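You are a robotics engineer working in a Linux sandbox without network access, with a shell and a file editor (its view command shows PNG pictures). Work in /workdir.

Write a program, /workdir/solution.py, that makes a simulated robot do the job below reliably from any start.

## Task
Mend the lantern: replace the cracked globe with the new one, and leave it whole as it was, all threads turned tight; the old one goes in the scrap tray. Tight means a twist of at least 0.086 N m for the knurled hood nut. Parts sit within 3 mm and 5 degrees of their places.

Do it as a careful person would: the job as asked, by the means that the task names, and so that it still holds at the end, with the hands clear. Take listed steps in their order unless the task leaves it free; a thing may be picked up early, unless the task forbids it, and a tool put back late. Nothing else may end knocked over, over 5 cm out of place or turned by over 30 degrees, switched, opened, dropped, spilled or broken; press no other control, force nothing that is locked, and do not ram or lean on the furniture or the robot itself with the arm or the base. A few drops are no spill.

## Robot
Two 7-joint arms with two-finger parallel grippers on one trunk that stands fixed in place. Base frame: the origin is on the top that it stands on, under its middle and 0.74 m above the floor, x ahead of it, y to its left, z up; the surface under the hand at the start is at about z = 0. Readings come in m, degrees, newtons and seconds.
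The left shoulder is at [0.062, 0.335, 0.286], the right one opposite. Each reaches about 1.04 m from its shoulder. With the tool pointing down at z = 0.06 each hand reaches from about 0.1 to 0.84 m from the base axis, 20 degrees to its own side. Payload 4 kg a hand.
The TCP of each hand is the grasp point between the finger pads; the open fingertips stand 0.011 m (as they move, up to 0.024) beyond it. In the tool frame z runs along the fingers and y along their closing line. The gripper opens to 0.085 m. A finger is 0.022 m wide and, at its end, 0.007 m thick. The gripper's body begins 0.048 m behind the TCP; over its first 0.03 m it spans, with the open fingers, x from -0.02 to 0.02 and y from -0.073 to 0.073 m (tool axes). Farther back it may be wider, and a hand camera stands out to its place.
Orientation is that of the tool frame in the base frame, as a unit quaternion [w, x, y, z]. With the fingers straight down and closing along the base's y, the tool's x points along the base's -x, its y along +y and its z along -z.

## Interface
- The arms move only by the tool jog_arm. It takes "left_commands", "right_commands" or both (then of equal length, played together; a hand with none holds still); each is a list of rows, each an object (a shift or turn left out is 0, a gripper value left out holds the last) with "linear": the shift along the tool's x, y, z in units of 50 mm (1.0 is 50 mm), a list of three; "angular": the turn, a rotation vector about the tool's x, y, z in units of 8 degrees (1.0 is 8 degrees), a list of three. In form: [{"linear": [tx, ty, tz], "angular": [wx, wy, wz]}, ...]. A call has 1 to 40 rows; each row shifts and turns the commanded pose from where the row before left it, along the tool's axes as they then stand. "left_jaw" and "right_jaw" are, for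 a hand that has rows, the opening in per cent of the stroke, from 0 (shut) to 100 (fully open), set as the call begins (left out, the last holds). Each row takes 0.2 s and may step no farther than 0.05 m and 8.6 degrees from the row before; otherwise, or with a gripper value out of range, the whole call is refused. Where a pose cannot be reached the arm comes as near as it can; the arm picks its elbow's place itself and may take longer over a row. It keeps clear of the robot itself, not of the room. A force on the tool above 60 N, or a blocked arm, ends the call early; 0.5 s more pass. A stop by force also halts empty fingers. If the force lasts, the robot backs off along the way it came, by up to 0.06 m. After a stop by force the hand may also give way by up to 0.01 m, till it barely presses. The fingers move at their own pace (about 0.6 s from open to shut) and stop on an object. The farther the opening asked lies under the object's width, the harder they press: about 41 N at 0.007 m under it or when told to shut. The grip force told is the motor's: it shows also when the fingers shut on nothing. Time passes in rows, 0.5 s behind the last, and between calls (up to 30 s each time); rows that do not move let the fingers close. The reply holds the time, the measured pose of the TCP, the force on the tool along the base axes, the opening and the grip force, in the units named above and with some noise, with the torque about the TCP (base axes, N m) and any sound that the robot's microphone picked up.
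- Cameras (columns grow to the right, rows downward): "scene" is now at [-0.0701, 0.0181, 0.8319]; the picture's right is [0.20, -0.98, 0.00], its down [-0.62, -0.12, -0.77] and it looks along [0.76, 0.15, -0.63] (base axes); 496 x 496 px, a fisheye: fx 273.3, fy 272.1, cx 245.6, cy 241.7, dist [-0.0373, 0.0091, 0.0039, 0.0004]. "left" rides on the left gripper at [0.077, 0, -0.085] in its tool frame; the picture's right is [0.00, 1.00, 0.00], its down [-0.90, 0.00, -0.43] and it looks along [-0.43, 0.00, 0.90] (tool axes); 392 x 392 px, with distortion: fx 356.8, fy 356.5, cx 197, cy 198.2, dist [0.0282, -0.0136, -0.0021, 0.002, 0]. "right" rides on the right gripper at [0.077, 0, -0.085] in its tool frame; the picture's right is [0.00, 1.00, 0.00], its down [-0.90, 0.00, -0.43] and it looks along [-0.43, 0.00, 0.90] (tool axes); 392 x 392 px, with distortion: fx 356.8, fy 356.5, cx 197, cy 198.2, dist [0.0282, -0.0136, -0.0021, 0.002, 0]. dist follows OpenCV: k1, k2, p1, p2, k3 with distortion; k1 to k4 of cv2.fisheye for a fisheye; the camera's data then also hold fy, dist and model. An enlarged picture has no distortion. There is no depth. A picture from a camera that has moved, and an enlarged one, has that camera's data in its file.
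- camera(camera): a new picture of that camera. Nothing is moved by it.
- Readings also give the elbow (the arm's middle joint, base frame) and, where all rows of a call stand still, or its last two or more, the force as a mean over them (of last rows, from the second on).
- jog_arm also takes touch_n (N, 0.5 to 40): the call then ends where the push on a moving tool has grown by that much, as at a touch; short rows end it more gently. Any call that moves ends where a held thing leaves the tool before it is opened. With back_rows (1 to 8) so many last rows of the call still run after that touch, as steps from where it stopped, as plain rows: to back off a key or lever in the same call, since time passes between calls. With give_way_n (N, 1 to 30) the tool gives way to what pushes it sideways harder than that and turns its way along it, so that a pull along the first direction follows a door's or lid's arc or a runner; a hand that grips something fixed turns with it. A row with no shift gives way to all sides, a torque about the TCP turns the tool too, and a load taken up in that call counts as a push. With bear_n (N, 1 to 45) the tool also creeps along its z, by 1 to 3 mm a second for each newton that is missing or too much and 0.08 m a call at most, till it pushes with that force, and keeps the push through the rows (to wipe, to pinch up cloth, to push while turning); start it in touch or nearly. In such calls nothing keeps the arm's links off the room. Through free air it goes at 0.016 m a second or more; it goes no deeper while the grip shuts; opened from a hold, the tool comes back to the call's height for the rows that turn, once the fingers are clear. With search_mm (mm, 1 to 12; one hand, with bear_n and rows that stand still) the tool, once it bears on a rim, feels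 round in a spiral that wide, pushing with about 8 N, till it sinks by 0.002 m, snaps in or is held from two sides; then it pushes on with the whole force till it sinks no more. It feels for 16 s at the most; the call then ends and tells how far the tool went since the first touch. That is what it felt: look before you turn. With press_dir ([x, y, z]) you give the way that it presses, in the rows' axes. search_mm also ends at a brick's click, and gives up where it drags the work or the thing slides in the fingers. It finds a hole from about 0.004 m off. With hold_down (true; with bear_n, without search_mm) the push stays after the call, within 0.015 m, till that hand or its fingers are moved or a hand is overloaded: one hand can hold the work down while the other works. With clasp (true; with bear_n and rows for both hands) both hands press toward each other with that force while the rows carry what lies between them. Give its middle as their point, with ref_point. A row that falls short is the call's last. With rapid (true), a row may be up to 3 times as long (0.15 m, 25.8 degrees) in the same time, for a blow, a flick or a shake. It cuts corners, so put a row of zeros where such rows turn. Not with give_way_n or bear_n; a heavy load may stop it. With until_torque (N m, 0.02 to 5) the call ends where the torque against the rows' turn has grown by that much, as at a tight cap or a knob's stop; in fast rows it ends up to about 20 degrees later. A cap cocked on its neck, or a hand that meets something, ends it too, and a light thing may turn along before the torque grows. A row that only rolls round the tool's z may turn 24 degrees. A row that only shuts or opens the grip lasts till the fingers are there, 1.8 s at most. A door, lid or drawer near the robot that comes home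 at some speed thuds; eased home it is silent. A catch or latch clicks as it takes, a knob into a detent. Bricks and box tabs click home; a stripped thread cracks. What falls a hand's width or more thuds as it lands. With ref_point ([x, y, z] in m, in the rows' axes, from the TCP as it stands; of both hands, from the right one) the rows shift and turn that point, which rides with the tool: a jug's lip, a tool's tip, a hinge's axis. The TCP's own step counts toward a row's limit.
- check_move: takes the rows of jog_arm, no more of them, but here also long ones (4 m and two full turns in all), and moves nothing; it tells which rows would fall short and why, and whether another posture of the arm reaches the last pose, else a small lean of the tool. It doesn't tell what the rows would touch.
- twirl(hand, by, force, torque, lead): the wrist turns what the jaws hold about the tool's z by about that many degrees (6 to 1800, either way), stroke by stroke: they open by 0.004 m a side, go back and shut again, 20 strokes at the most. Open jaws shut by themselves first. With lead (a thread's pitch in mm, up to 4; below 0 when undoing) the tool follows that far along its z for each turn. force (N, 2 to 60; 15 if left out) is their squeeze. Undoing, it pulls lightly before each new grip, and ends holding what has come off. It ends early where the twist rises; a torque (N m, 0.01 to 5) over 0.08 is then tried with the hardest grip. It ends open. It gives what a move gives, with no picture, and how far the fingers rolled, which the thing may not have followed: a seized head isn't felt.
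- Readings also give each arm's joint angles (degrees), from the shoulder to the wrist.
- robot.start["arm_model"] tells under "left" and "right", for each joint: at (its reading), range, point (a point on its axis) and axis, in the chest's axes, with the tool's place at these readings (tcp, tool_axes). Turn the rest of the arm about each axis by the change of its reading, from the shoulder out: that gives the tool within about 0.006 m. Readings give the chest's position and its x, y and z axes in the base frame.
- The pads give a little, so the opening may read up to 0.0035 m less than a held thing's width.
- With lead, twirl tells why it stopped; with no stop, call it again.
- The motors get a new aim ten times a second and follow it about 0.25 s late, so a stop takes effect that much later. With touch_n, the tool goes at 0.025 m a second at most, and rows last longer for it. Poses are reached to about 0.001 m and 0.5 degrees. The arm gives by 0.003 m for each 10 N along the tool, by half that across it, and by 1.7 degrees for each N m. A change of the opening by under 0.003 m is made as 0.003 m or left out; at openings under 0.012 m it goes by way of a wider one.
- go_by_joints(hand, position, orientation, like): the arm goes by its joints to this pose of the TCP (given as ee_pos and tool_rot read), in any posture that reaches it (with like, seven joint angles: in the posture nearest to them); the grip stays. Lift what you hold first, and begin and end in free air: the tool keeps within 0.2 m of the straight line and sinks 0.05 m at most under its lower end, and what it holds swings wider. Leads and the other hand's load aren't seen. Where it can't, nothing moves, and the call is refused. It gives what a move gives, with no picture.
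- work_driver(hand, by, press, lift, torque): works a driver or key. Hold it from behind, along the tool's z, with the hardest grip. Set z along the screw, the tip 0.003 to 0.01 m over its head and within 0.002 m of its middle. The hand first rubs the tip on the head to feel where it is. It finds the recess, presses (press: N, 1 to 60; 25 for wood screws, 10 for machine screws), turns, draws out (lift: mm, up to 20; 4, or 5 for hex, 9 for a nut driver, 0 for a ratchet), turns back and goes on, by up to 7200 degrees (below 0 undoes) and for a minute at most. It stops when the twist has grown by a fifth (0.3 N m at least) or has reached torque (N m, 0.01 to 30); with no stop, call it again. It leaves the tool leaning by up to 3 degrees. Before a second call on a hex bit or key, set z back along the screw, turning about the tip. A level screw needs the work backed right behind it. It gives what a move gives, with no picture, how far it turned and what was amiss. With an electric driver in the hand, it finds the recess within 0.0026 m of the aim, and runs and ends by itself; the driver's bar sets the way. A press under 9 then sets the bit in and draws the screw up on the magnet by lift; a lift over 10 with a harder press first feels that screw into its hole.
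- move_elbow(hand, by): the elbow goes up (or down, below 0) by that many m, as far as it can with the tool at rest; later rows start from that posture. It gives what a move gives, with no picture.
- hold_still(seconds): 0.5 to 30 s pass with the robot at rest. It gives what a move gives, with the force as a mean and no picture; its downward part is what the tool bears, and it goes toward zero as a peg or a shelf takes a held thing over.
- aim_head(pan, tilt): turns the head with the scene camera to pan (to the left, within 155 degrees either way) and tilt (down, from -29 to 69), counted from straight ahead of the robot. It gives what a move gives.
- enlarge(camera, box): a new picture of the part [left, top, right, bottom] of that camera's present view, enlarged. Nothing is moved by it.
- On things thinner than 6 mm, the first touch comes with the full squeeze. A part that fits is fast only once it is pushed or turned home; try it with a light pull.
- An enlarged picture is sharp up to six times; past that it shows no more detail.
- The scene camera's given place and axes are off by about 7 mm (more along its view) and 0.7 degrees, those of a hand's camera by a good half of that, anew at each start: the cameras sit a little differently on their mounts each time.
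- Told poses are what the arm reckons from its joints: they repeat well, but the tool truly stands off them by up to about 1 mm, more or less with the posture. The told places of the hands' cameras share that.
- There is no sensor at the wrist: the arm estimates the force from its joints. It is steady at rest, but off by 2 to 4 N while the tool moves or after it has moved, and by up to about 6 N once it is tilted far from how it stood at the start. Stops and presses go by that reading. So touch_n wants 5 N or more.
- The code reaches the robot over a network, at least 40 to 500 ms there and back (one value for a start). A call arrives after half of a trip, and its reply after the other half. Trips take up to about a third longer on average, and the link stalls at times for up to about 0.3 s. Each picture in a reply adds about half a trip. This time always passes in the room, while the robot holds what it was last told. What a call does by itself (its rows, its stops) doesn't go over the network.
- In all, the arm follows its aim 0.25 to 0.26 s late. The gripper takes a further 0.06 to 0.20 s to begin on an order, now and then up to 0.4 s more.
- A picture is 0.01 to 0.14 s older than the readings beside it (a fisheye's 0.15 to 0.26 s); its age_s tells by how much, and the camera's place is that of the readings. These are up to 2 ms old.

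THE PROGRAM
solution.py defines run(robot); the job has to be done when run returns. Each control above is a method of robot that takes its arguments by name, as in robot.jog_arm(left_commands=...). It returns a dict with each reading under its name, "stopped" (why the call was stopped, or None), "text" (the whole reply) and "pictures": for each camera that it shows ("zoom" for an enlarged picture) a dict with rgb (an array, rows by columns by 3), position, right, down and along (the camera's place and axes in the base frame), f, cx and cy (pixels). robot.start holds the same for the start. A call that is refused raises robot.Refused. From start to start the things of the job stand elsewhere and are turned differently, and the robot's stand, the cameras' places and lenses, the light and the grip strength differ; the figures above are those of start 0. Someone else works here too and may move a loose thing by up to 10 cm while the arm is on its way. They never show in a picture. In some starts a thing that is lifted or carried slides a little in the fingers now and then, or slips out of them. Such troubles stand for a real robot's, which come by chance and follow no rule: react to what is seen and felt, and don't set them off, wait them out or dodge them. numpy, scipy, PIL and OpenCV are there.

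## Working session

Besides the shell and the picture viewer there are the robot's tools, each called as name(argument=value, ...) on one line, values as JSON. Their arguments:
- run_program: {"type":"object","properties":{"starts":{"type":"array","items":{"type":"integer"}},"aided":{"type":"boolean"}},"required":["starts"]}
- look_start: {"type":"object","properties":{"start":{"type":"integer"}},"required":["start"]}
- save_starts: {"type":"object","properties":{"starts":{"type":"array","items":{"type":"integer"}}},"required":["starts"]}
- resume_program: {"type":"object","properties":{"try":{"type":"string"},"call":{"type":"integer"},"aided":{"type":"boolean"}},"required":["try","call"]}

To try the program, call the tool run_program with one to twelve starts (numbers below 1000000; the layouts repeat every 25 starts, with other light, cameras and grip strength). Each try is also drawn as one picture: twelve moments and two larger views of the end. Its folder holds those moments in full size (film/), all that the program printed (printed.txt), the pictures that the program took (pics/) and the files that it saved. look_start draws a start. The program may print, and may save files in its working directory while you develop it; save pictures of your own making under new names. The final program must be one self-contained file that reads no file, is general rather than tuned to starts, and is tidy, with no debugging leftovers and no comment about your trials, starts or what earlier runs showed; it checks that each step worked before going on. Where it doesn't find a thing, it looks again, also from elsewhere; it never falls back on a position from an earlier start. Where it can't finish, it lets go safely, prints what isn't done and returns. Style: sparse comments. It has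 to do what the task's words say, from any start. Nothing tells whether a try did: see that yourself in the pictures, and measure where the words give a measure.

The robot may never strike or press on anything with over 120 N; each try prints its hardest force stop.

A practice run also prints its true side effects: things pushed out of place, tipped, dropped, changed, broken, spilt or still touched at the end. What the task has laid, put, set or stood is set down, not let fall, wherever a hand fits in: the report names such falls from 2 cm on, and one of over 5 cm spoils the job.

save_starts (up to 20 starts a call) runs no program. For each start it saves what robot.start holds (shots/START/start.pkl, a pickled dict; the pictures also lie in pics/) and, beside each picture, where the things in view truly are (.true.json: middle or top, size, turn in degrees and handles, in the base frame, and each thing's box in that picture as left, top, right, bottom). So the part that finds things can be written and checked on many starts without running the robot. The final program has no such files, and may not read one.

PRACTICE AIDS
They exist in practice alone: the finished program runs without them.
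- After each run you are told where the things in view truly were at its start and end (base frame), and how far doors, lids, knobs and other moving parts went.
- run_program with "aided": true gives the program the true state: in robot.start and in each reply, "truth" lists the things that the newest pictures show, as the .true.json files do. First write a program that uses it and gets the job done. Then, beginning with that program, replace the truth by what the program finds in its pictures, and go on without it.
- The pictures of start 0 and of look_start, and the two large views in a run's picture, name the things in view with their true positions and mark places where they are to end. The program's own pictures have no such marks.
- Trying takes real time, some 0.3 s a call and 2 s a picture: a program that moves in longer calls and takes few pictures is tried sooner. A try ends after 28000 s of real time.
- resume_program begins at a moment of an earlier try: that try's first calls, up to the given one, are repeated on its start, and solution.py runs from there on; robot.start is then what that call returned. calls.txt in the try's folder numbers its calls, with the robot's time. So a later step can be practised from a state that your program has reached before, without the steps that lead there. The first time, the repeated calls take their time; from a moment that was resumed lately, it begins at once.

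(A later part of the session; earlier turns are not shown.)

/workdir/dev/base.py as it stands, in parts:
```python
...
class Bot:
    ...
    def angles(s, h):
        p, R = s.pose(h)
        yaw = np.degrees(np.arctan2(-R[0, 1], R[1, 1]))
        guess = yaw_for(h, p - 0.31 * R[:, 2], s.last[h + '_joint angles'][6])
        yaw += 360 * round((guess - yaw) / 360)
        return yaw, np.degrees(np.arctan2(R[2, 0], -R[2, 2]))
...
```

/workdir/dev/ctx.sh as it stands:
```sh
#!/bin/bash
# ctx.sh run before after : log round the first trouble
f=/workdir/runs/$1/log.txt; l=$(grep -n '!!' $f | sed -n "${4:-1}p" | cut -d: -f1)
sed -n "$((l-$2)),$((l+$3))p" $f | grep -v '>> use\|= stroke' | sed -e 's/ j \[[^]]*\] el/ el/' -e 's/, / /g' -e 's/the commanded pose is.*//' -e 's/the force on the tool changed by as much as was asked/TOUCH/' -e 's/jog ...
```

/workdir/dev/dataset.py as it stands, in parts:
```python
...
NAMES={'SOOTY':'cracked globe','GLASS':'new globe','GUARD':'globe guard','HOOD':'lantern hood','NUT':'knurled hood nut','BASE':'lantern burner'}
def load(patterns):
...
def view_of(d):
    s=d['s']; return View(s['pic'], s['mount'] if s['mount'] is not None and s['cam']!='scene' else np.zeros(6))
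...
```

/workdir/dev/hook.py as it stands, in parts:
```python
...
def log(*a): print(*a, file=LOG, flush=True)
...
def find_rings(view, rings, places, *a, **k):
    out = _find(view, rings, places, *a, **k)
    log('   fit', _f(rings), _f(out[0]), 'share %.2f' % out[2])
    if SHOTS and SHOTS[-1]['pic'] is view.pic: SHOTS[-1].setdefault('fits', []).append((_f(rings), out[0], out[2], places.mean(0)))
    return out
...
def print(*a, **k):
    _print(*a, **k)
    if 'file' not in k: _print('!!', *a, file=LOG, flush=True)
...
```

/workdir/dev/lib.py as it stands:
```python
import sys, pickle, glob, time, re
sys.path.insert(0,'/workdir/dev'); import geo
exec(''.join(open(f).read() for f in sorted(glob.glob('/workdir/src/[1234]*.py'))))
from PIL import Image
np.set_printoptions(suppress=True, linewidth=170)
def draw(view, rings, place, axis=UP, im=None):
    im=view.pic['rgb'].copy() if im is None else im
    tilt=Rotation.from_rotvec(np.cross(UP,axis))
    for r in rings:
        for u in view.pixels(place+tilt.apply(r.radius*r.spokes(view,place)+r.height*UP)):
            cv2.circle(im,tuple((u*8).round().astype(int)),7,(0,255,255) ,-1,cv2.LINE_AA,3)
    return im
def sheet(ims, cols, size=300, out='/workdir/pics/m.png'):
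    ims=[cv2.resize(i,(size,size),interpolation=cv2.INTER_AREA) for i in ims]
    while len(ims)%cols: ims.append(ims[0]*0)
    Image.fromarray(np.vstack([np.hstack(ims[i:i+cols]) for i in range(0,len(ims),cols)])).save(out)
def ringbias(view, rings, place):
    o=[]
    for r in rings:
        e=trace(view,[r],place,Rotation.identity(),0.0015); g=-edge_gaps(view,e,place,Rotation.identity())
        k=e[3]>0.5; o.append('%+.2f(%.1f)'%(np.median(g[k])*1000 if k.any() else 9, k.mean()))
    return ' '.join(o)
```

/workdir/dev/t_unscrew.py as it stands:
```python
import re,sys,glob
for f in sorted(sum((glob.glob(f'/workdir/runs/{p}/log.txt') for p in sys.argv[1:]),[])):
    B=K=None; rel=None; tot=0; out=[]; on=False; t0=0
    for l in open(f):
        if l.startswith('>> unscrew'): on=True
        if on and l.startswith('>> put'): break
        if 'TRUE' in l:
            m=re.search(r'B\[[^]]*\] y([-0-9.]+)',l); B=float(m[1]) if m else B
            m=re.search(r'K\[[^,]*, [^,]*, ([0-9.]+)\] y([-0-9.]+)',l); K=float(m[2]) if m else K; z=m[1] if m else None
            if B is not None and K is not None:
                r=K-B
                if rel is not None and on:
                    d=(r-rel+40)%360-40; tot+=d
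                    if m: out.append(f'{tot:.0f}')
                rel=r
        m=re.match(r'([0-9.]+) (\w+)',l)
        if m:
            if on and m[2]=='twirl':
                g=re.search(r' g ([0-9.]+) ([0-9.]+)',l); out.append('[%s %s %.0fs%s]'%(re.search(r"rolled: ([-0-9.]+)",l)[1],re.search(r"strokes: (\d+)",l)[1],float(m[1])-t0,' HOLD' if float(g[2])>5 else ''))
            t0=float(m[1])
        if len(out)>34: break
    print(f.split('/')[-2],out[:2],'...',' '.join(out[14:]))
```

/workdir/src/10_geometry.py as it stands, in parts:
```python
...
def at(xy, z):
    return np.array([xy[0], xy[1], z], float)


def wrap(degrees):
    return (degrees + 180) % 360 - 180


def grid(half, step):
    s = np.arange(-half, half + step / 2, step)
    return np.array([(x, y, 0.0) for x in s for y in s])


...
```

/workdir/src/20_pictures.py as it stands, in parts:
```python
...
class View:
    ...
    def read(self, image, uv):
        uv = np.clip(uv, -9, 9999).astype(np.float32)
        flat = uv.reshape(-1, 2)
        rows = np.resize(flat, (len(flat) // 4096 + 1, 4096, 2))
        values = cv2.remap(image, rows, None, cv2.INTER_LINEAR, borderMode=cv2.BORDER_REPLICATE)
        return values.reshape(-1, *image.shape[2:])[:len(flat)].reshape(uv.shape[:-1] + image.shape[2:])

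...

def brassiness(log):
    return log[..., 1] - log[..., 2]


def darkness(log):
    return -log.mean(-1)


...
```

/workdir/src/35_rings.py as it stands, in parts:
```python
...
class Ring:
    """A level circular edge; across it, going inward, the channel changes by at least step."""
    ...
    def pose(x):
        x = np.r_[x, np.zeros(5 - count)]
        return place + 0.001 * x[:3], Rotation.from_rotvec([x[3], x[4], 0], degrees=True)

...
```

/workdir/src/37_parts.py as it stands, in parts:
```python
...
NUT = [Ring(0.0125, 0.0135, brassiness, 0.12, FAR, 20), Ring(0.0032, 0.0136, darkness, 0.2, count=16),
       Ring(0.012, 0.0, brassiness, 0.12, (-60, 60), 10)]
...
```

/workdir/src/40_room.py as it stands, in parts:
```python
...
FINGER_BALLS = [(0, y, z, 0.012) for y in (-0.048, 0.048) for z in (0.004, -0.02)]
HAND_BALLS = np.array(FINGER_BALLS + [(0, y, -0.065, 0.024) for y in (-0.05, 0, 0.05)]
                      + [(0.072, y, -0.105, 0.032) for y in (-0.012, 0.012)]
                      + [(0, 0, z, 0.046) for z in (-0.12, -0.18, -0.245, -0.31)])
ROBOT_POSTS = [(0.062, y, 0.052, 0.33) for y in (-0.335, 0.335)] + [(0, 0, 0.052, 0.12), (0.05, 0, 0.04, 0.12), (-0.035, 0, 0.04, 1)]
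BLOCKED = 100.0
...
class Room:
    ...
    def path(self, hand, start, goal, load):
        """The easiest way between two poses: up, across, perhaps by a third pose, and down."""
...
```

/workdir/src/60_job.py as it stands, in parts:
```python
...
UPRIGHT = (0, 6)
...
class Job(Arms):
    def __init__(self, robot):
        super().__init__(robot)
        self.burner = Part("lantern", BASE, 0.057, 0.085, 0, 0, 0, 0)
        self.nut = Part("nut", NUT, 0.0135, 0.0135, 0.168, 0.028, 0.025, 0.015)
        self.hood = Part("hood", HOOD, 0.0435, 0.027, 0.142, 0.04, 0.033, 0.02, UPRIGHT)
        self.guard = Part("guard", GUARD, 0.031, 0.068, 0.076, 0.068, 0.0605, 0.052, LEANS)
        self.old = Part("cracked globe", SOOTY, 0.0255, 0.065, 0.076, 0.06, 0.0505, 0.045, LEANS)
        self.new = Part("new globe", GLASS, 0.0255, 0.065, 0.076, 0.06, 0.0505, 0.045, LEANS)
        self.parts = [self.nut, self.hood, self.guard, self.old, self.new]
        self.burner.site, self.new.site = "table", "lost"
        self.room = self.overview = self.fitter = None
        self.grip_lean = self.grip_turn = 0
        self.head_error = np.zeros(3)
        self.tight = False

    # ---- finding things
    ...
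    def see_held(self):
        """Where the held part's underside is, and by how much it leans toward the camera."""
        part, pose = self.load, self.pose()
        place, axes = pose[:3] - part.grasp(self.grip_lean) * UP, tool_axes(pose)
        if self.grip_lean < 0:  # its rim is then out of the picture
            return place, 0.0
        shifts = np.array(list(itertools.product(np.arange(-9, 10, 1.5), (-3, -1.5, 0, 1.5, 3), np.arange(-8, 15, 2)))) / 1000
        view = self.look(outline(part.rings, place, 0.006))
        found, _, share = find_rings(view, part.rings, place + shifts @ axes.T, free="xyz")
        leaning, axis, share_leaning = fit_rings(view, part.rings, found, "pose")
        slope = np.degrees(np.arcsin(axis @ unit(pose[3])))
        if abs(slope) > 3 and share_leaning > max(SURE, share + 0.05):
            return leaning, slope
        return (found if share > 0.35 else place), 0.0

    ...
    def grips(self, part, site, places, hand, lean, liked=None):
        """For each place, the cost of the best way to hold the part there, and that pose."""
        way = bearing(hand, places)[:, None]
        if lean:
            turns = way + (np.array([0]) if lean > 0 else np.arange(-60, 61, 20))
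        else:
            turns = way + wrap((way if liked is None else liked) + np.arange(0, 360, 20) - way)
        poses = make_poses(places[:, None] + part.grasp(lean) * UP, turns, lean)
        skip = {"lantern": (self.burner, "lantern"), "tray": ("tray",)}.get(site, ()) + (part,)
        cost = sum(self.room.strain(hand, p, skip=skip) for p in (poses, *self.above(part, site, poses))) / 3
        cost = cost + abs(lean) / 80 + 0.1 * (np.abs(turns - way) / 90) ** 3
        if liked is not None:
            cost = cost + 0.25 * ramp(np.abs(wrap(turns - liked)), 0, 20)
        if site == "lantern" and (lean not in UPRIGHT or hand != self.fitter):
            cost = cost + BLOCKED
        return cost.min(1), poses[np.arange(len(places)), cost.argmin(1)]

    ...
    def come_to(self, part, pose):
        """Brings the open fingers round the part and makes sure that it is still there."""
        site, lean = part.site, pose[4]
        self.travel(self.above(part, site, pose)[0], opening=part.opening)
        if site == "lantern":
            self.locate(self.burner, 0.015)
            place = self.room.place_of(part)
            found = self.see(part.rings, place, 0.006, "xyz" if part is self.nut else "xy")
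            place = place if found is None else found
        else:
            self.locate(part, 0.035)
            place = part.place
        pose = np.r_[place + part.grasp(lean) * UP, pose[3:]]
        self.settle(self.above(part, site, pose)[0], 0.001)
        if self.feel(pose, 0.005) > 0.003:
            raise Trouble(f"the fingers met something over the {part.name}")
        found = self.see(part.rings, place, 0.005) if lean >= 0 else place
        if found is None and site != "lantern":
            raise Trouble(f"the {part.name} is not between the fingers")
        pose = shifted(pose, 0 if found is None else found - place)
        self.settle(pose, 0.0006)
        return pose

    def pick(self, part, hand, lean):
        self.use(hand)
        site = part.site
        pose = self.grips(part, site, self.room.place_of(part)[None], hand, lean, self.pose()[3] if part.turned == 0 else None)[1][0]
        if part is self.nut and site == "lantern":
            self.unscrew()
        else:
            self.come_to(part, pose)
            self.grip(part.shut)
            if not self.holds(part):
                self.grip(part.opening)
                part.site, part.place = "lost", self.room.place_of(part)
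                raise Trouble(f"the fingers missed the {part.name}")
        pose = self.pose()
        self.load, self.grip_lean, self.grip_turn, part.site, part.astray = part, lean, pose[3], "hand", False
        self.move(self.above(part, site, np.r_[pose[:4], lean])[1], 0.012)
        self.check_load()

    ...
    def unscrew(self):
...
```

View /workdir/pics/m.png

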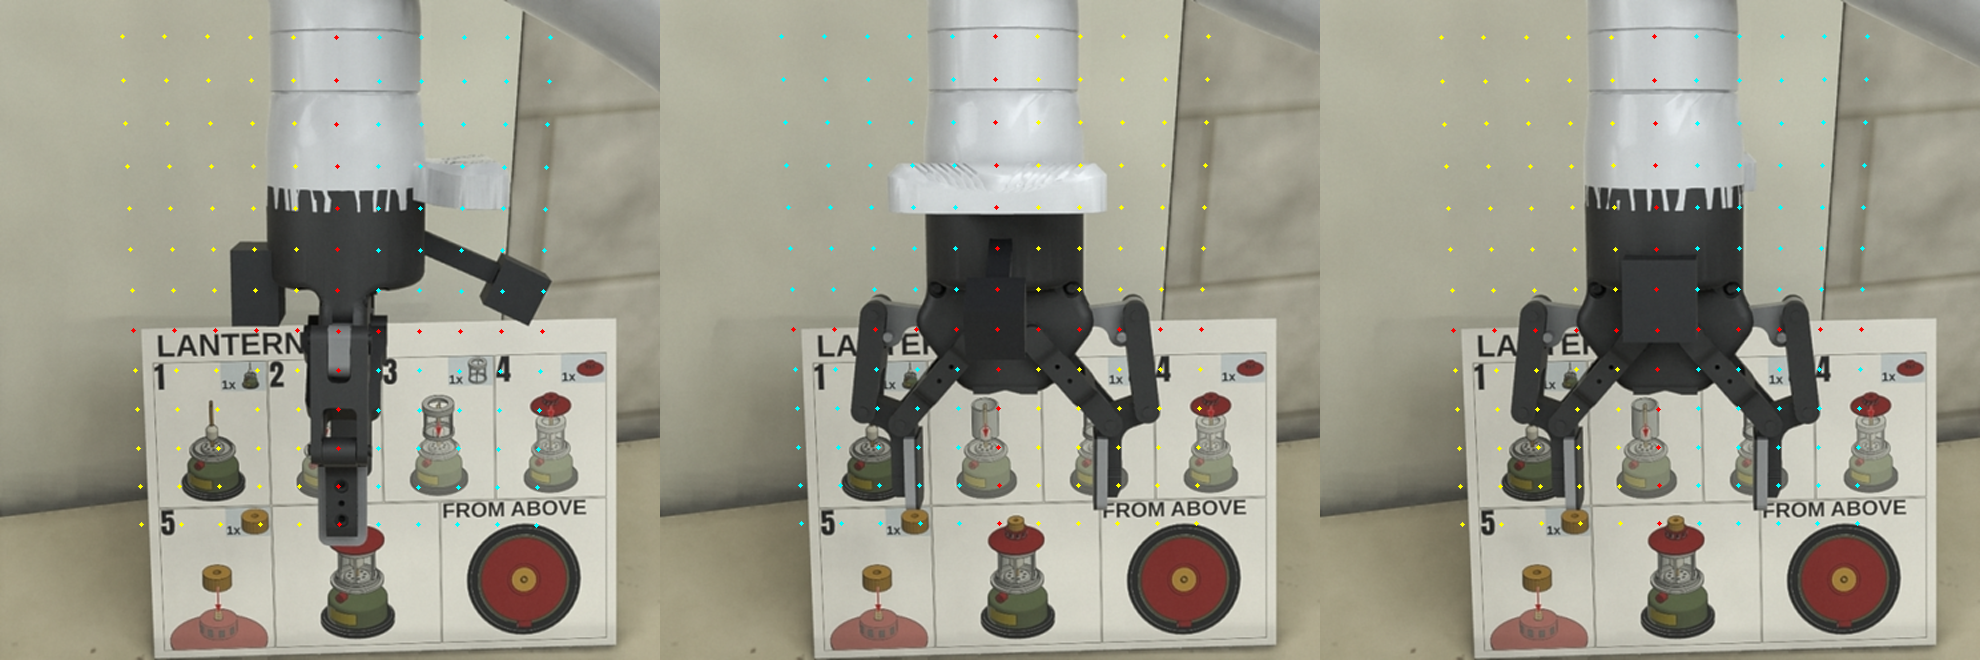

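```bash
cd /workdir && dev/ctx.sh 023_start304 14 32 | grep -v '^  pic'; echo =======; dev/ctx.sh 023_start206 10 22 3 | grep -v '^  pic'; for r in 302 314 222; do echo ======= $r; grep -A12 -m1 '!!' runs/023_start$r/log.txt | grep 'TRUE\|!!' | cut -c1-150;  grep -B12 -m1 '!!' runs/023_start$r/log.txt | grep 'TRUE\|see' | cut -c1-150; done
```

```text
>> pick (new globe right 0)
408.8 j23 ((right_jaw 100.0)) [.3147 .2229 .1282] [32.6 -.1] F [-1.3 .6 .9] Tz .27 g .0847 .0 el .04 
   fit GLASS [.3122 .2277 .0] share 1.00
  = see (GLASS [.3129 .2223 .0] .035) -> [.3122 .2277 .0]
410.4 j1  [.3121 .2273 .1297] [32.6 -.1] F [-0.4 -1.6 .7] Tz .2 g .0847 .1 el .04 
413.8 j14 ((touch_n 6)) [.3125 .2274 .0755] [32.6 -.1] F [.0 -.1 1.0] Tz .26 g .0847 .6 el .04 ["stopped in row 13 (right hand): TOUCH; the commanded pose now lies on the row's line as far a
414.9 j1  [.3116 .2272 .0776] [32.6 -.1] F [-0.4 -1.1 .5] Tz .27 g .0847 .0 el .04 
416.4 j4 ((touch_n 6)) [.3116 .2274 .075] [32.8 -.0] F [-1.2 -.8 2.5] Tz .44 g .0847 .4 el .04 ["stopped in row 3 (right hand): TOUCH; the commanded pose now lies on the row's line as far al
  = feel ([.3122 .2277 .06 32.7727 .0] .005) -> .015
>> back_off ()
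417.8 j3 ((right_jaw 100.0)) [.3117 .2271 .0753] [32.8 .1] F [-0.9 -.6 1.0] Tz .38 g .0847 .2 el .04 
419.9 j6  [.3119 .2281 .1398] [32.8 .2] F [-0.7 -1.0 -.5] Tz .32 g .0847 .0 el .04 
!! trying again: the fingers met something over the new globe
>> bring (new globe lantern)
  = route (new globe lantern) -> (right 0 lantern [.3081 .0527 .076])
>> pick (new globe right 0)
421.0 j1 ((right_jaw 100.0)) [.3133 .2268 .13] [32.8 -.4] F [-0.3 -1.2 1.7] Tz .17 g .0847 .0 el .04 
   TRUE N[.281 .289 .033] y92.0 t0
   fit GLASS [.3026 .25 .0] share .19
  = see (GLASS [.3122 .2277 .0] .035) -> None
>> back_off ()
423.0 j3 ((right_jaw 100.0)) [.3124 .2271 .1296] [32.8 -.4] F [-0.8 -1.4 .9] Tz .22 g .0847 .0 el .04 
424.1 j1  [.3134 .2267 .1406] [32.8 -.3] F [-0.7 -.9 -1.1] Tz .32 g .0847 .2 el .04 
!! trying again: the new globe is not where it was
>> bring (new globe lantern)
>> search (new globe)
427.3 j8  [.3113 .228 .2685] [-23.5 .3] F [-0.3 -.2 .2] Tz .26 g .0847 .1 el .01 
   fit GLASS [.28 .2896 -.001] share 1.00
  = confirm (new globe View [.2822 .2902 .0] xyz) -> True
  = route (new globe lantern) -> (right 0 lantern [.3081 .0527 .076])
>> pick (new globe right 0)
430.9 j6 ((right_jaw 100.0)) [.2803 .2899 .1309] [-23.7 -.2] F [-1.0 .7 .5] Tz .35 g .0847 .1 el .01 
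   fit GLASS [.2804 .2894 .0] share 1.00
  = see (GLASS [.28 .2896 .0] .035) -> [.2804 .2894 .0]
433.2 j1  [.2802 .2893 .1303] [-23.7 .3] F [-0.8 -.6 .2] Tz .2 g .0847 .1 el .01 
437.2 j15 ((touch_n 6)) [.2792 .289 .0595] [-23.5 -.3] F [-1.7 -.3 .9] Tz .33 g .0847 .1 el .01 
  = feel ([.2804 .2894 .06 -23.541 .0] .005) -> -.0005
=======
   fit NUT [.3723 .2206 .0] share 1.00
  = see (NUT [.3718 .2207 .0] .035) -> [.3723 .2206 .0]
557.5 j15 ((touch_n 6)) [.3717 .2205 .0638] [41.2 -.0] F [-0.1 -.4 -2.2] Tz .34 g .0605 .0 el .02 ["stopped in row 10 (right hand): TOUCH; the commanded pose now lies on the row's line as fa
558.3 j1  [.3712 .2204 .0675] [41.2 .1] F [.1 -.4 -3.0] Tz .21 g .0605 .1 el .02 
559.5 j8 ((touch_n 6)) [.3718 .2204 .0636] [41.1 -.1] F [.6 -.4 -2.2] Tz .17 g .0605 .1 el .02 ["stopped in row 3 (right hand): TOUCH; the commanded pose now lies on the row's line as far al
  = feel ([.3723 .2206 .028 40.8586 .0] .005) -> .0356
>> back_off ()
561.1 j3 ((right_jaw 82.94)) [.3718 .2204 .0636] [41.1 -.1] F [.6 -.7 -2.8] Tz .14 g .0706 .0 el .02 
562.9 j6  [.3717 .2202 .1338] [41.1 .2] F [.0 -1.5 -1.7] Tz -.21 g .0706 .0 el .02 
!! trying again: the fingers met something over the nut
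>> fasten ()
>> bring (nut lantern)
  = route (nut lantern) -> (right 0 lantern [.3024 .1568 .168])
>> pick (nut right 0)
564.0 j2 ((right_jaw 70.59)) [.3722 .2211 .0983] [40.7 -.4] F [-1.2 -1.0 -1.8] Tz .28 g .0605 .1 el .02 
   TRUE H[.302 .157 .155] y-114.0 t0
   fit NUT [.3725 .2207 .0] share 1.00
  = see (NUT [.3723 .2206 .0] .035) -> [.3725 .2207 .0]
566.8 j15 ((touch_n 6)) [.3724 .2209 .0625] [40.7 -.6] F [-0.9 .3 -.4] Tz .32 g .0605 .1 el .02 ["stopped in row 10 (right hand): TOUCH; the commanded pose now lies on the row's line as far 
567.6 j1  [.372 .2211 .0657] [40.7 -.4] F [-1.3 .1 -2.3] Tz .15 g .0605 .1 el .02 
568.9 j8 ((touch_n 6)) [.3724 .2209 .061] [40.7 -.6] F [.8 1.6 -2.4] Tz .16 g .0605 .1 el .02 ["stopped in row 3 (right hand): TOUCH; the commanded pose now lies on the row's line as far alo
569.6 j1  [.3732 .2206 .0647] [40.7 -.1] F [1.2 1.7 -2.3] Tz .07 g .0605 .1 el .02 
571.5 j8 ((touch_n 6)) [.3717 .22 .0442] [40.9 -.5] F [-0.2 -.2 -2.6] Tz .41 g .0605 .1 el .02 ["stopped in row 6 (right hand): TOUCH; the commanded pose now lies on the row's line as far al
572.3 j1  [.372 .2204 .0479] [40.9 -.3] F [1.9 .6 -3.0] Tz .34 g .0605 .0 el .02 
573.9 j4 ((touch_n 6)) [.372 .221 .032] [40.9 -.1] F [2.0 .4 -3.6] Tz .28 g .0605 .1 el .02 ["stopped in row 4 (right hand): TOUCH; the commanded pose now lies on the row's line as far along
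574.7 j1  [.3723 .2201 .0349] [40.9 -.1] F [2.8 .4 -3.9] Tz .2 g .0605 .1 el .02 
575.7 j2 ((touch_n 6)) [.3721 .2208 .0292] [40.9 -.1] F [1.2 .1 -1.8] Tz .29 g .0605 .1 el .02 
  = feel ([.3725 .2207 .028 40.8189 .0] .005) -> .0012
   TRUE B[.302 .156 .089] y-122.0 t0; N[.301 .156 .109] y162.0 t0; G[.3 .155 .11] y-121.0 t0; H[.301 .156 .155] y-116.0 t0
======= 302
!! trying again: the hood is not between the fingers
!! trying again: the hood is not where it was
  = see (HOOD, [0.2326, 0.1091, 0.0], 0.035) -> [0.2325, 0.1089, 0.0]
   TRUE H[0.271, 0.167, 0.014] y45.0 t0
  = see (HOOD, [0.2325, 0.1089, 0.0], 0.005) -> None
======= 314
!! trying again: the new globe is not between the fingers
!! trying again: the new globe is not where it was
  = see (GLASS, [0.2576, 0.303, 0.0], 0.035) -> [0.2579, 0.3062, 0.0]
   TRUE N[0.188, 0.271, 0.033] y82.0 t0
  = see (GLASS, [0.2579, 0.3062, 0.0], 0.005) -> None
======= 222
!! trying again: the new globe is not where it was
   TRUE N[0.912, -0.161, 0.033] y123.0 t0
  = see (GLASS, [0.867, -0.1118, 0.0], 0.035) -> None
```

```bash
cd /workdir && for r in 201:1 201:2 222:2 303:1; do echo "======= $r"; dev/ctx.sh 023_start${r%:*} 9 14 ${r#*:} | grep -v '^  pic\|^   fit\|back_off' | cut -c1-170; done; python3 dev/t_unscrew.py '023*' | cut -c1-260
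```

```text
======= 201:1
  = regrip_nut (-126.3566) -> .0069
286.8 j3 ((left_jaw 17.65)) [.2395 .0093 .2025] [-126.6 -.3] F [-1.6 1.9 -1.2] Tz -.06 g .0249 34.3 el .07 
289.2 j8  [.2395 .0093 .2024] [173.6 -.1] F [-1.1 1.3 -.5] Tz -.13 g .0249 34.0 el .11 
299.9 twirl 0 ((hand left) (by -240.0) (force 20) (lead -1.0)) [.2395 .0095 .2076] [54.1 -.2] F [-1.0 .3 -.5] Tz -.08 g .0249 34.0 el .01 ['fingers rolled: -240.0' 'strok
301.0 j2  [.2393 .01 .2207] [54.1 -.2] F [-1.1 -.2 -.7] Tz -.25 g .0249 33.5 el .01 
>> put (nut table [.1638 -.1385 .0])
306.5 j26  [.1635 -.1392 .1957] [-85.9 -.4] F [-0.6 .8 -2.0] Tz -.24 g .0 30.6 el .08 ['heard: thud' 'stopped in row 23 (left hand): the held thing left the tool; 
308.3 j3 ((left_jaw 70.59)) [.1634 -.1391 .1954] [-85.8 -.2] F [-0.5 .6 -1.0] Tz -.22 g .06 .2 el .08 
!! trying again: stopped in row 23 (left hand): the held thing left the tool; 
>> bring (nut table)
>> search (nut)
311.3 j11  [.1632 -.1397 .2701] [-168.1 -.3] F [-1.2 .2 -2.2] Tz -.06 g .06 .0 el .13 
   TRUE G[.239 .009 .11] y-88.0 t0; K[.169 -.134 .007] y-60.0 t0; O[.24 .009 .109] y-88.0 t0
  = confirm (nut View [.1685 -.1342 .0] xyz) -> True
>> bring (hood table)
  = route (hood table) -> (left 0 table [.3138 .1915 .0])
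>> pick (hood left 0)
314.7 j6 ((left_jaw 80.0)) [.2399 .0106 .2302] [-167.9 .1] F [-0.8 .1 -.2] Tz -.19 g .0679 .0 el .12 
======= 201:2
  = see (HOOD [.3143 .1916 .0] .005) -> [.3135 .1921 .0]
536.5 j1  [.3139 .1928 .0403] [-29.4 .2] F [-1.9 -1.2 -.2] Tz -.1 g .0684 .0 el .04 
537.5 j1  [.3137 .1916 .0402] [-29.4 .1] F [-0.6 -1.3 -.1] Tz -.1 g .0684 .1 el .05 
539.4 j3 ((left_jaw 23.53)) [.3137 .1916 .0402] [-29.4 .1] F [-0.6 -1.4 .0] Tz -.1 g .0325 37.4 el .05 
540.8 j6  [.3127 .1912 .0839] [-29.5 -.1] F [.0 .1 -.3] Tz -.09 g .02 .0 el .06 ['stopped in row 4 (left hand): the held thing left the tool; 
542.7 j3 ((left_jaw 70.59)) [.3127 .1912 .0839] [-29.5 -.2] F [.4 .6 -.2] Tz -.08 g .06 .0 el .06 
544.5 j5  [.3128 .1914 .1401] [-29.5 -.1] F [-0.8 2.2 -1.9] Tz -.1 g .06 .1 el .05 
!! trying again: stopped in row 4 (left hand): the held thing left the tool; 
>> bring (hood lantern)
>> search (hood)
548.2 j14  [.3125 .1915 .2706] [-120.0 .1] F [-1.2 1.3 .1] Tz -.08 g .06 .1 el .00 
   TRUE H[.308 .187 .014] y49.0 t0
  = confirm (hood View [.3102 .1862 .0] xyz) -> True
  = route (hood lantern) -> (left 0 lantern [.2404 .0092 .142])
>> pick (hood left 0)
553.4 j16 ((left_jaw 80.0)) [.3096 .1858 .109] [-30.9 -.3] F [-1.4 .2 -.8] Tz -.06 g .0679 .0 el .06 
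======= 222:2
  = see (NUT [.6645 -.2964 .0] .005) -> [.6647 -.2963 .0]
584.1 j1  [.6641 -.2971 .0282] [24.0 -.0] F [.5 2.4 .3] Tz -.26 g .0605 .1 el .01 
585.2 j1  [.6655 -.2959 .0281] [23.5 -.0] F [1.4 1.2 .0] Tz -.22 g .0605 .0 el .01 
586.2 j1  [.664 -.296 .028] [23.5 -.0] F [1.9 1.0 .0] Tz -.27 g .0605 .1 el .01 
588.1 j3 ((right_jaw 17.65)) [.6642 -.296 .0282] [23.5 -.0] F [1.9 1.2 .1] Tz -.27 g .0269 38.4 el .01 
590.4 j6  [.6645 -.2962 .0981] [23.5 -.0] F [.9 -.1 -.8] Tz -.01 g .0154 .1 el .01 ['stopped in row 6 (right hand): the held thing left the tool; 
592.4 j3 ((right_jaw 70.59)) [.6646 -.2961 .098] [23.5 -.0] F [.8 -.2 -.8] Tz -.01 g .0602 .0 el .01 
594.1 j4  [.6644 -.2959 .1405] [23.5 .1] F [.4 2.5 -2.4] Tz -.06 g .0602 .1 el .01 
!! trying again: stopped in row 6 (right hand): the held thing left the tool; 
>> fasten ()
>> bring (nut lantern)
>> search (nut)
596.0 j5  [.6648 -.2971 .2695] [48.5 -.0] F [2.2 1.0 .0] Tz .02 g .0602 .0 el .02 
   TRUE K[.669 -.306 .007] y-110.0 t0
  = confirm (nut View [.6695 -.3062 .0] xyz) -> True
  = route (nut lantern) -> (right 0 lantern [.6814 -.1225 .168])
>> pick (nut right 0)
600.0 j7 ((right_jaw 70.59)) [.6686 -.3054 .0977] [42.9 .0] F [.9 .8 .4] Tz -.02 g .0602 .0 el .02 
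======= 303:1
  = see (SOOTY [.4686 .011 .076] .005) -> [.4687 .0109 .076]
347.3 j1  [.4693 .0116 .1364] [76.1 -.2] F [-0.5 -.7 .5] Tz -.08 g .0852 .0 el .04 
348.1 j1  [.4679 .0104 .1364] [76.0 .0] F [.3 -2.6 1.3] Tz -.14 g .0852 .1 el .04 
348.8 j1  [.4691 .0114 .1353] [76.0 .0] F [-2.8 -1.3 .5] Tz -.23 g .0852 .1 el .04 
350.4 j3 ((left_jaw 52.94)) [.4691 .0109 .136] [76.0 .0] F [-2.3 -1.9 1.3] Tz -.15 g .0496 18.5 el .04 
352.6 j10  [.469 .0113 .2352] [76.1 -.2] F [-1.9 -1.3 -.7] Tz -.27 g .044 .0 el .03 ['stopped in row 9 (left hand): the held thing left the tool; 
353.9 j3 ((left_jaw 70.59)) [.469 .0113 .235] [76.1 -.2] F [-2.2 -1.7 -.5] Tz -.26 g .0609 .2 el .03 
354.9 j2  [.4688 .0112 .2553] [76.1 -.2] F [-1.2 -1.2 .4] Tz -.2 g .0604 .1 el .03 
!! trying again: stopped in row 9 (left hand): the held thing left the tool; 
>> bring (cracked globe tray)
>> search (cracked globe)
358.7 j16  [.4693 .0114 .239] [-38.4 .1] F [-0.4 -3.2 1.9] Tz -.08 g .0609 .0 el .03 
   TRUE O[.47 .013 .109] y-172.0 t0
  = see (BASE [.4684 .0119 .0] .015) -> [.4685 .0126 .0]
  = inspect (cracked globe) -> True
   TRAY .78 [.179 -.0144 .0] 0
023_start201 ['43', '[-240.0 2 13s]'] ... 1603 [-240.0 2 13s] 1784 [-240.0 2 13s] 1964 [-240.0 2 13s] 2144 [-240.0 2 11s HOLD]
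023_start206 ['37', '[-240.0 2 13s]'] ... 1717 [-240.0 2 13s] 1897 [-240.0 2 13s] 2077 [-240.0 2 13s] 2258 [-240.0 2 11s HOLD]
023_start222 ['30', '[-240.0 2 14s]'] ... 1712 [-240.0 2 14s] 1951 [-240.0 2 13s] 2130 [-240.0 2 11s HOLD]
023_start302 ['39', '[-240.0 2 13s]'] ... 1662 [-240.0 2 13s] 1843 [-240.0 2 12s] 2024 [-240.0 2 11s HOLD]
023_start303 ['41', '[-240.0 2 13s]'] ... 1662 [-240.0 2 13s] 1842 [-240.0 2 13s] 2023 [-240.0 2 10s HOLD]
023_start304 ['44', '[-240.0 2 13s]'] ... 1658 [-240.0 2 13s] 1837 [-240.0 2 13s] 2015 [-240.0 2 11s HOLD]
023_start309 ['63', '[-240.0 2 13s]'] ... 1607 [-240.0 2 13s] 1788 [-240.0 2 13s] 1969 [-240.0 2 13s] 2149 [-240.0 2 14s] 2329 [-240.0 2 11s HOLD]
023_start310 ['43', '[-240.0 2 13s]'] ... 1720 [-240.0 2 13s] 1899 [-240.0 2 13s] 2078 [-240.0 2 14s] 2254 [-240.0 2 11s HOLD]
023_start313 ['37', '[-240.0 2 13s]'] ... 1657 [-240.0 2 13s] 1838 [-240.0 2 13s] 2019 [-240.0 2 11s HOLD]
023_start314 ['49', '[-240.0 2 13s]'] ... 1605 [-240.0 2 13s] 1776 [-240.0 2 13s] 1956 [-240.0 2 13s] 2136 [-240.0 2 14s] 2316 [-240.0 2 11s HOLD]
023_start316 ['30', '[-240.0 2 14s]'] ... 1711 [-240.0 2 13s] 1891 [-240.0 2 13s] 2070 [-240.0 2 11s HOLD]
023_start323 ['53', '[-240.0 2 13s]'] ... 1597 [-240.0 2 13s] 1777 [-240.0 2 13s] 1957 [-240.0 2 13s] 2137 [-240.0 2 11s HOLD]
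```

```bash
cd /workdir && python3 - <<'E'
def edit(p,*pairs):
    s=open(p).read()
    for a,b in pairs:
        assert s.count(a)==1,(s.count(a),a)
        s=s.replace(a,b)
    open(p,'w').write(s)
edit('src/40_room.py',('''HAND_BALLS = np.array(FINGER_BALLS + [(0, y, -0.065, 0.024) for y in (-0.05, 0, 0.05)]
                      + [(0.072, y, -0.105, 0.032) for y in (-0.012, 0.012)]
                      + [(0, 0, z, 0.046) for z in (-0.12, -0.18, -0.245, -0.31)])
''','''KNUCKLE_BALLS = [(0, y, -0.046, 0.02) for y in (-0.056, 0.056)] + [(0, y, -0.076, 0.026) for y in (-0.048, 0, 0.048)]
CAMERA_BALLS = [(0.081, 0, -0.1, 0.028), (-0.036, 0, -0.098, 0.029)] + [(0.052, y, -0.15, 0.03) for y in (-0.024, 0.024)]
HAND_BALLS = np.array(FINGER_BALLS + KNUCKLE_BALLS + CAMERA_BALLS + [(0, 0, z, 0.045) for z in (-0.125, -0.18, -0.245, -0.31)])
'''))
edit('src/20_pictures.py',('''def brassiness(log):
    return log[..., 1] - log[..., 2]
''','''def brassiness(log):
    """Yellow, or white where it glints."""
    return np.maximum(log[..., 1] - log[..., 2], -darkness(log) / 2)
'''))
edit('src/60_job.py',
('0.028, 0.025, 0.015)','0.028, 0.025, 0.015, (0, -10))'),
('''        if lean:
            turns = way + (np.array([0]) if lean > 0 else np.arange(-60, 61, 20))
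''','''        if abs(lean) > 10 or lean == UPRIGHT[-1]:
            turns = way + (np.array([0]) if lean > 0 else np.arange(-60, 61, 20))
'''),
('''        if site == "lantern" and (lean not in UPRIGHT''','''        for failed in self.failed:
            cost = cost + (np.linalg.norm((poses - failed)[..., :3], axis=-1) < 0.02) * (np.abs(wrap(turns - failed[3])) < 30) * (lean == failed[4])
        if site == "lantern" and (lean not in UPRIGHT'''),
('''        if part is self.nut and site == "lantern":
            self.unscrew()
''','''        self.failed.append(pose)
        if part is self.nut and site == "lantern":
            self.unscrew()
'''),
('''        pose = self.pose()
        self.load, self.grip_lean''','''        pose, self.failed = self.pose(), []
        self.load, self.grip_lean'''),
('''        self.tight = False
''','''        self.failed, self.tight = [], False
'''),
('if self.grip_lean < 0:  # its rim','if self.grip_lean < -10:  # its rim'),
('if lean >= 0 else place','if lean >= -10 else place'),
)
E
cat > dev/t_nut.py <<'E'
import sys; sys.path.insert(0,'/workdir/dev')
from dataset import *
D=load(['021*','023*'])
def old(c): return c[...,1]-c[...,2]
for label,ch in (('old',old),('new',brassiness)):
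    m=[Ring(r.radius,r.height,ch if r.channel is brassiness else r.channel,r.step,r.angles[[0,-1]],len(r.angles)) for r in NUT]
    for grp in ('table','high'):
        P=[d for d in D if d['name']=='NUT' and d['true'] is not None and d['s']['mount'] is not None and d['s']['cam']!='scene' and (d['true'][2]<0.01)==(grp=='table') and np.linalg.norm(d['true']-d['guess'])<0.03]
        P=P[::3] if grp=='high' else P
        sh=[];er=[];dz=[]
        for d in P:
            f,_,s=find_rings(view_of(d),m,d['true']+grid(0.0045,0.0015),free='xyz',tries=1); sh.append(s); er.append(np.linalg.norm((f-d['true'])[:2])); dz.append((f-d['true'])[2])
        print(label,grp,len(P),np.round(np.percentile(sh,[0,2,5,10,25,50]),2),'err',np.round(np.percentile(er,[50,90,100])*1000,1),'dz %.2f+-%.2f'%(np.mean(dz)*1000,np.std(dz)*1000))
    print('false',sorted(round(float(find_rings(view_of(d),m,at(d['guess'],0)+grid(0.03,0.002))[2]),2) for d in D[::9] if d['name'] not in('NUT',) and d['s']['cam']!='scene')[-6:])
E
python3 dev/t_nut.py; python3 - <<'E'
import sys; sys.path.insert(0,'/workdir/dev')
from dataset import *
D=load(['023*'])
for name in NAMES:
    for cam in (0,1):
        L=[d for d in D if d['name']==name and (d['s']['cam']=='scene')==cam]
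        if L: print(name,'scene' if cam else 'hand',len(L),np.round(np.sort([float(d['share']) for d in L])[:12],2))
E
```

```text
old table 64 [0.57 0.64 0.72 0.81 0.98 1.  ] err [0.7 1.3 2.3] dz -1.05+-1.38
old high 183 [0.69 0.73 0.8  0.94 0.98 1.  ] err [0.7 1.2 2.3] dz 0.16+-0.64
false [0.35, 0.35, 0.36, 0.36, 0.37, 0.4]
new table 64 [0.89 0.92 0.98 0.98 1.   1.  ] err [0.6 1.3 1.6] dz -1.26+-1.03
new high 183 [0.91 0.93 0.96 0.96 1.   1.  ] err [0.6 1.1 1.5] dz 0.04+-0.51
false [0.39, 0.42, 0.42, 0.43, 0.48, 0.48]
SOOTY hand 53 [0.56 0.56 0.7  0.72 0.75 0.77 0.78 0.81 0.81 0.82 0.84 0.84]
SOOTY scene 11 [0.61 0.76 0.86 0.87 0.87 0.9  0.91 0.96 1.   1.   1.  ]
GLASS hand 67 [0.09 0.19 0.2  0.24 0.6  0.64 0.66 0.71 0.74 0.76 0.77 0.78]
GLASS scene 12 [0.57 0.7  0.74 0.89 0.89 0.97 0.98 0.98 1.   1.   1.   1.  ]
GUARD hand 97 [0.75 0.77 0.8  0.8  0.81 0.81 0.81 0.82 0.83 0.84 0.84 0.84]
HOOD hand 104 [0.04 0.08 0.71 0.76 0.77 0.8  0.8  0.8  0.82 0.82 0.82 0.82]
NUT hand 353 [0.   0.   0.   0.   0.58 0.66 0.67 0.69 0.69 0.69 0.7  0.7 ]
BASE hand 147 [0.99 0.99 0.99 0.99 0.99 0.99 0.99 0.99 0.99 0.99 0.99 0.99]
```

```bash
cd /workdir && ls . src dev && wc -l src/* && cat dev/build.sh
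```

```text
.:
dev
pics
runs
shots
solution.py
src
start0

dev:
base.py
build.sh
bundle.py
ctx.sh
dataset.py
fake.py
geo.py
hook.py
lg.sh
lib.py
mont.py
shots013.pkl
show.py
show2.py
t_cal.py
t_clutter.py
t_globe.py
t_hand.py
t_map.py
t_mast.py
t_models.py
t_nut.py
t_old.py
t_prof.py
t_sooty.py
t_sooty2.py
t_sooty3.py
t_table.py
t_unscrew.py
v1.py
v2.py
v3.py
x_hand.py
x_jam.py
x_jam1.py
x_tight.py

src:
10_geometry.py
20_pictures.py
30_survey.py
35_rings.py
37_parts.py
40_room.py
50_arms.py
60_job.py
   38 src/10_geometry.py
   80 src/20_pictures.py
  140 src/30_survey.py
  109 src/35_rings.py
   28 src/37_parts.py
  169 src/40_room.py
  137 src/50_arms.py
  583 src/60_job.py
 1284 total
#!/bin/bash
cd /workdir; cat src/*.py > solution.py; [ "$1" = clean ] || cat dev/hook.py "$@" >> solution.py; python3 -c "import ast;ast.parse(open('solution.py').read())" && wc -l solution.py
```

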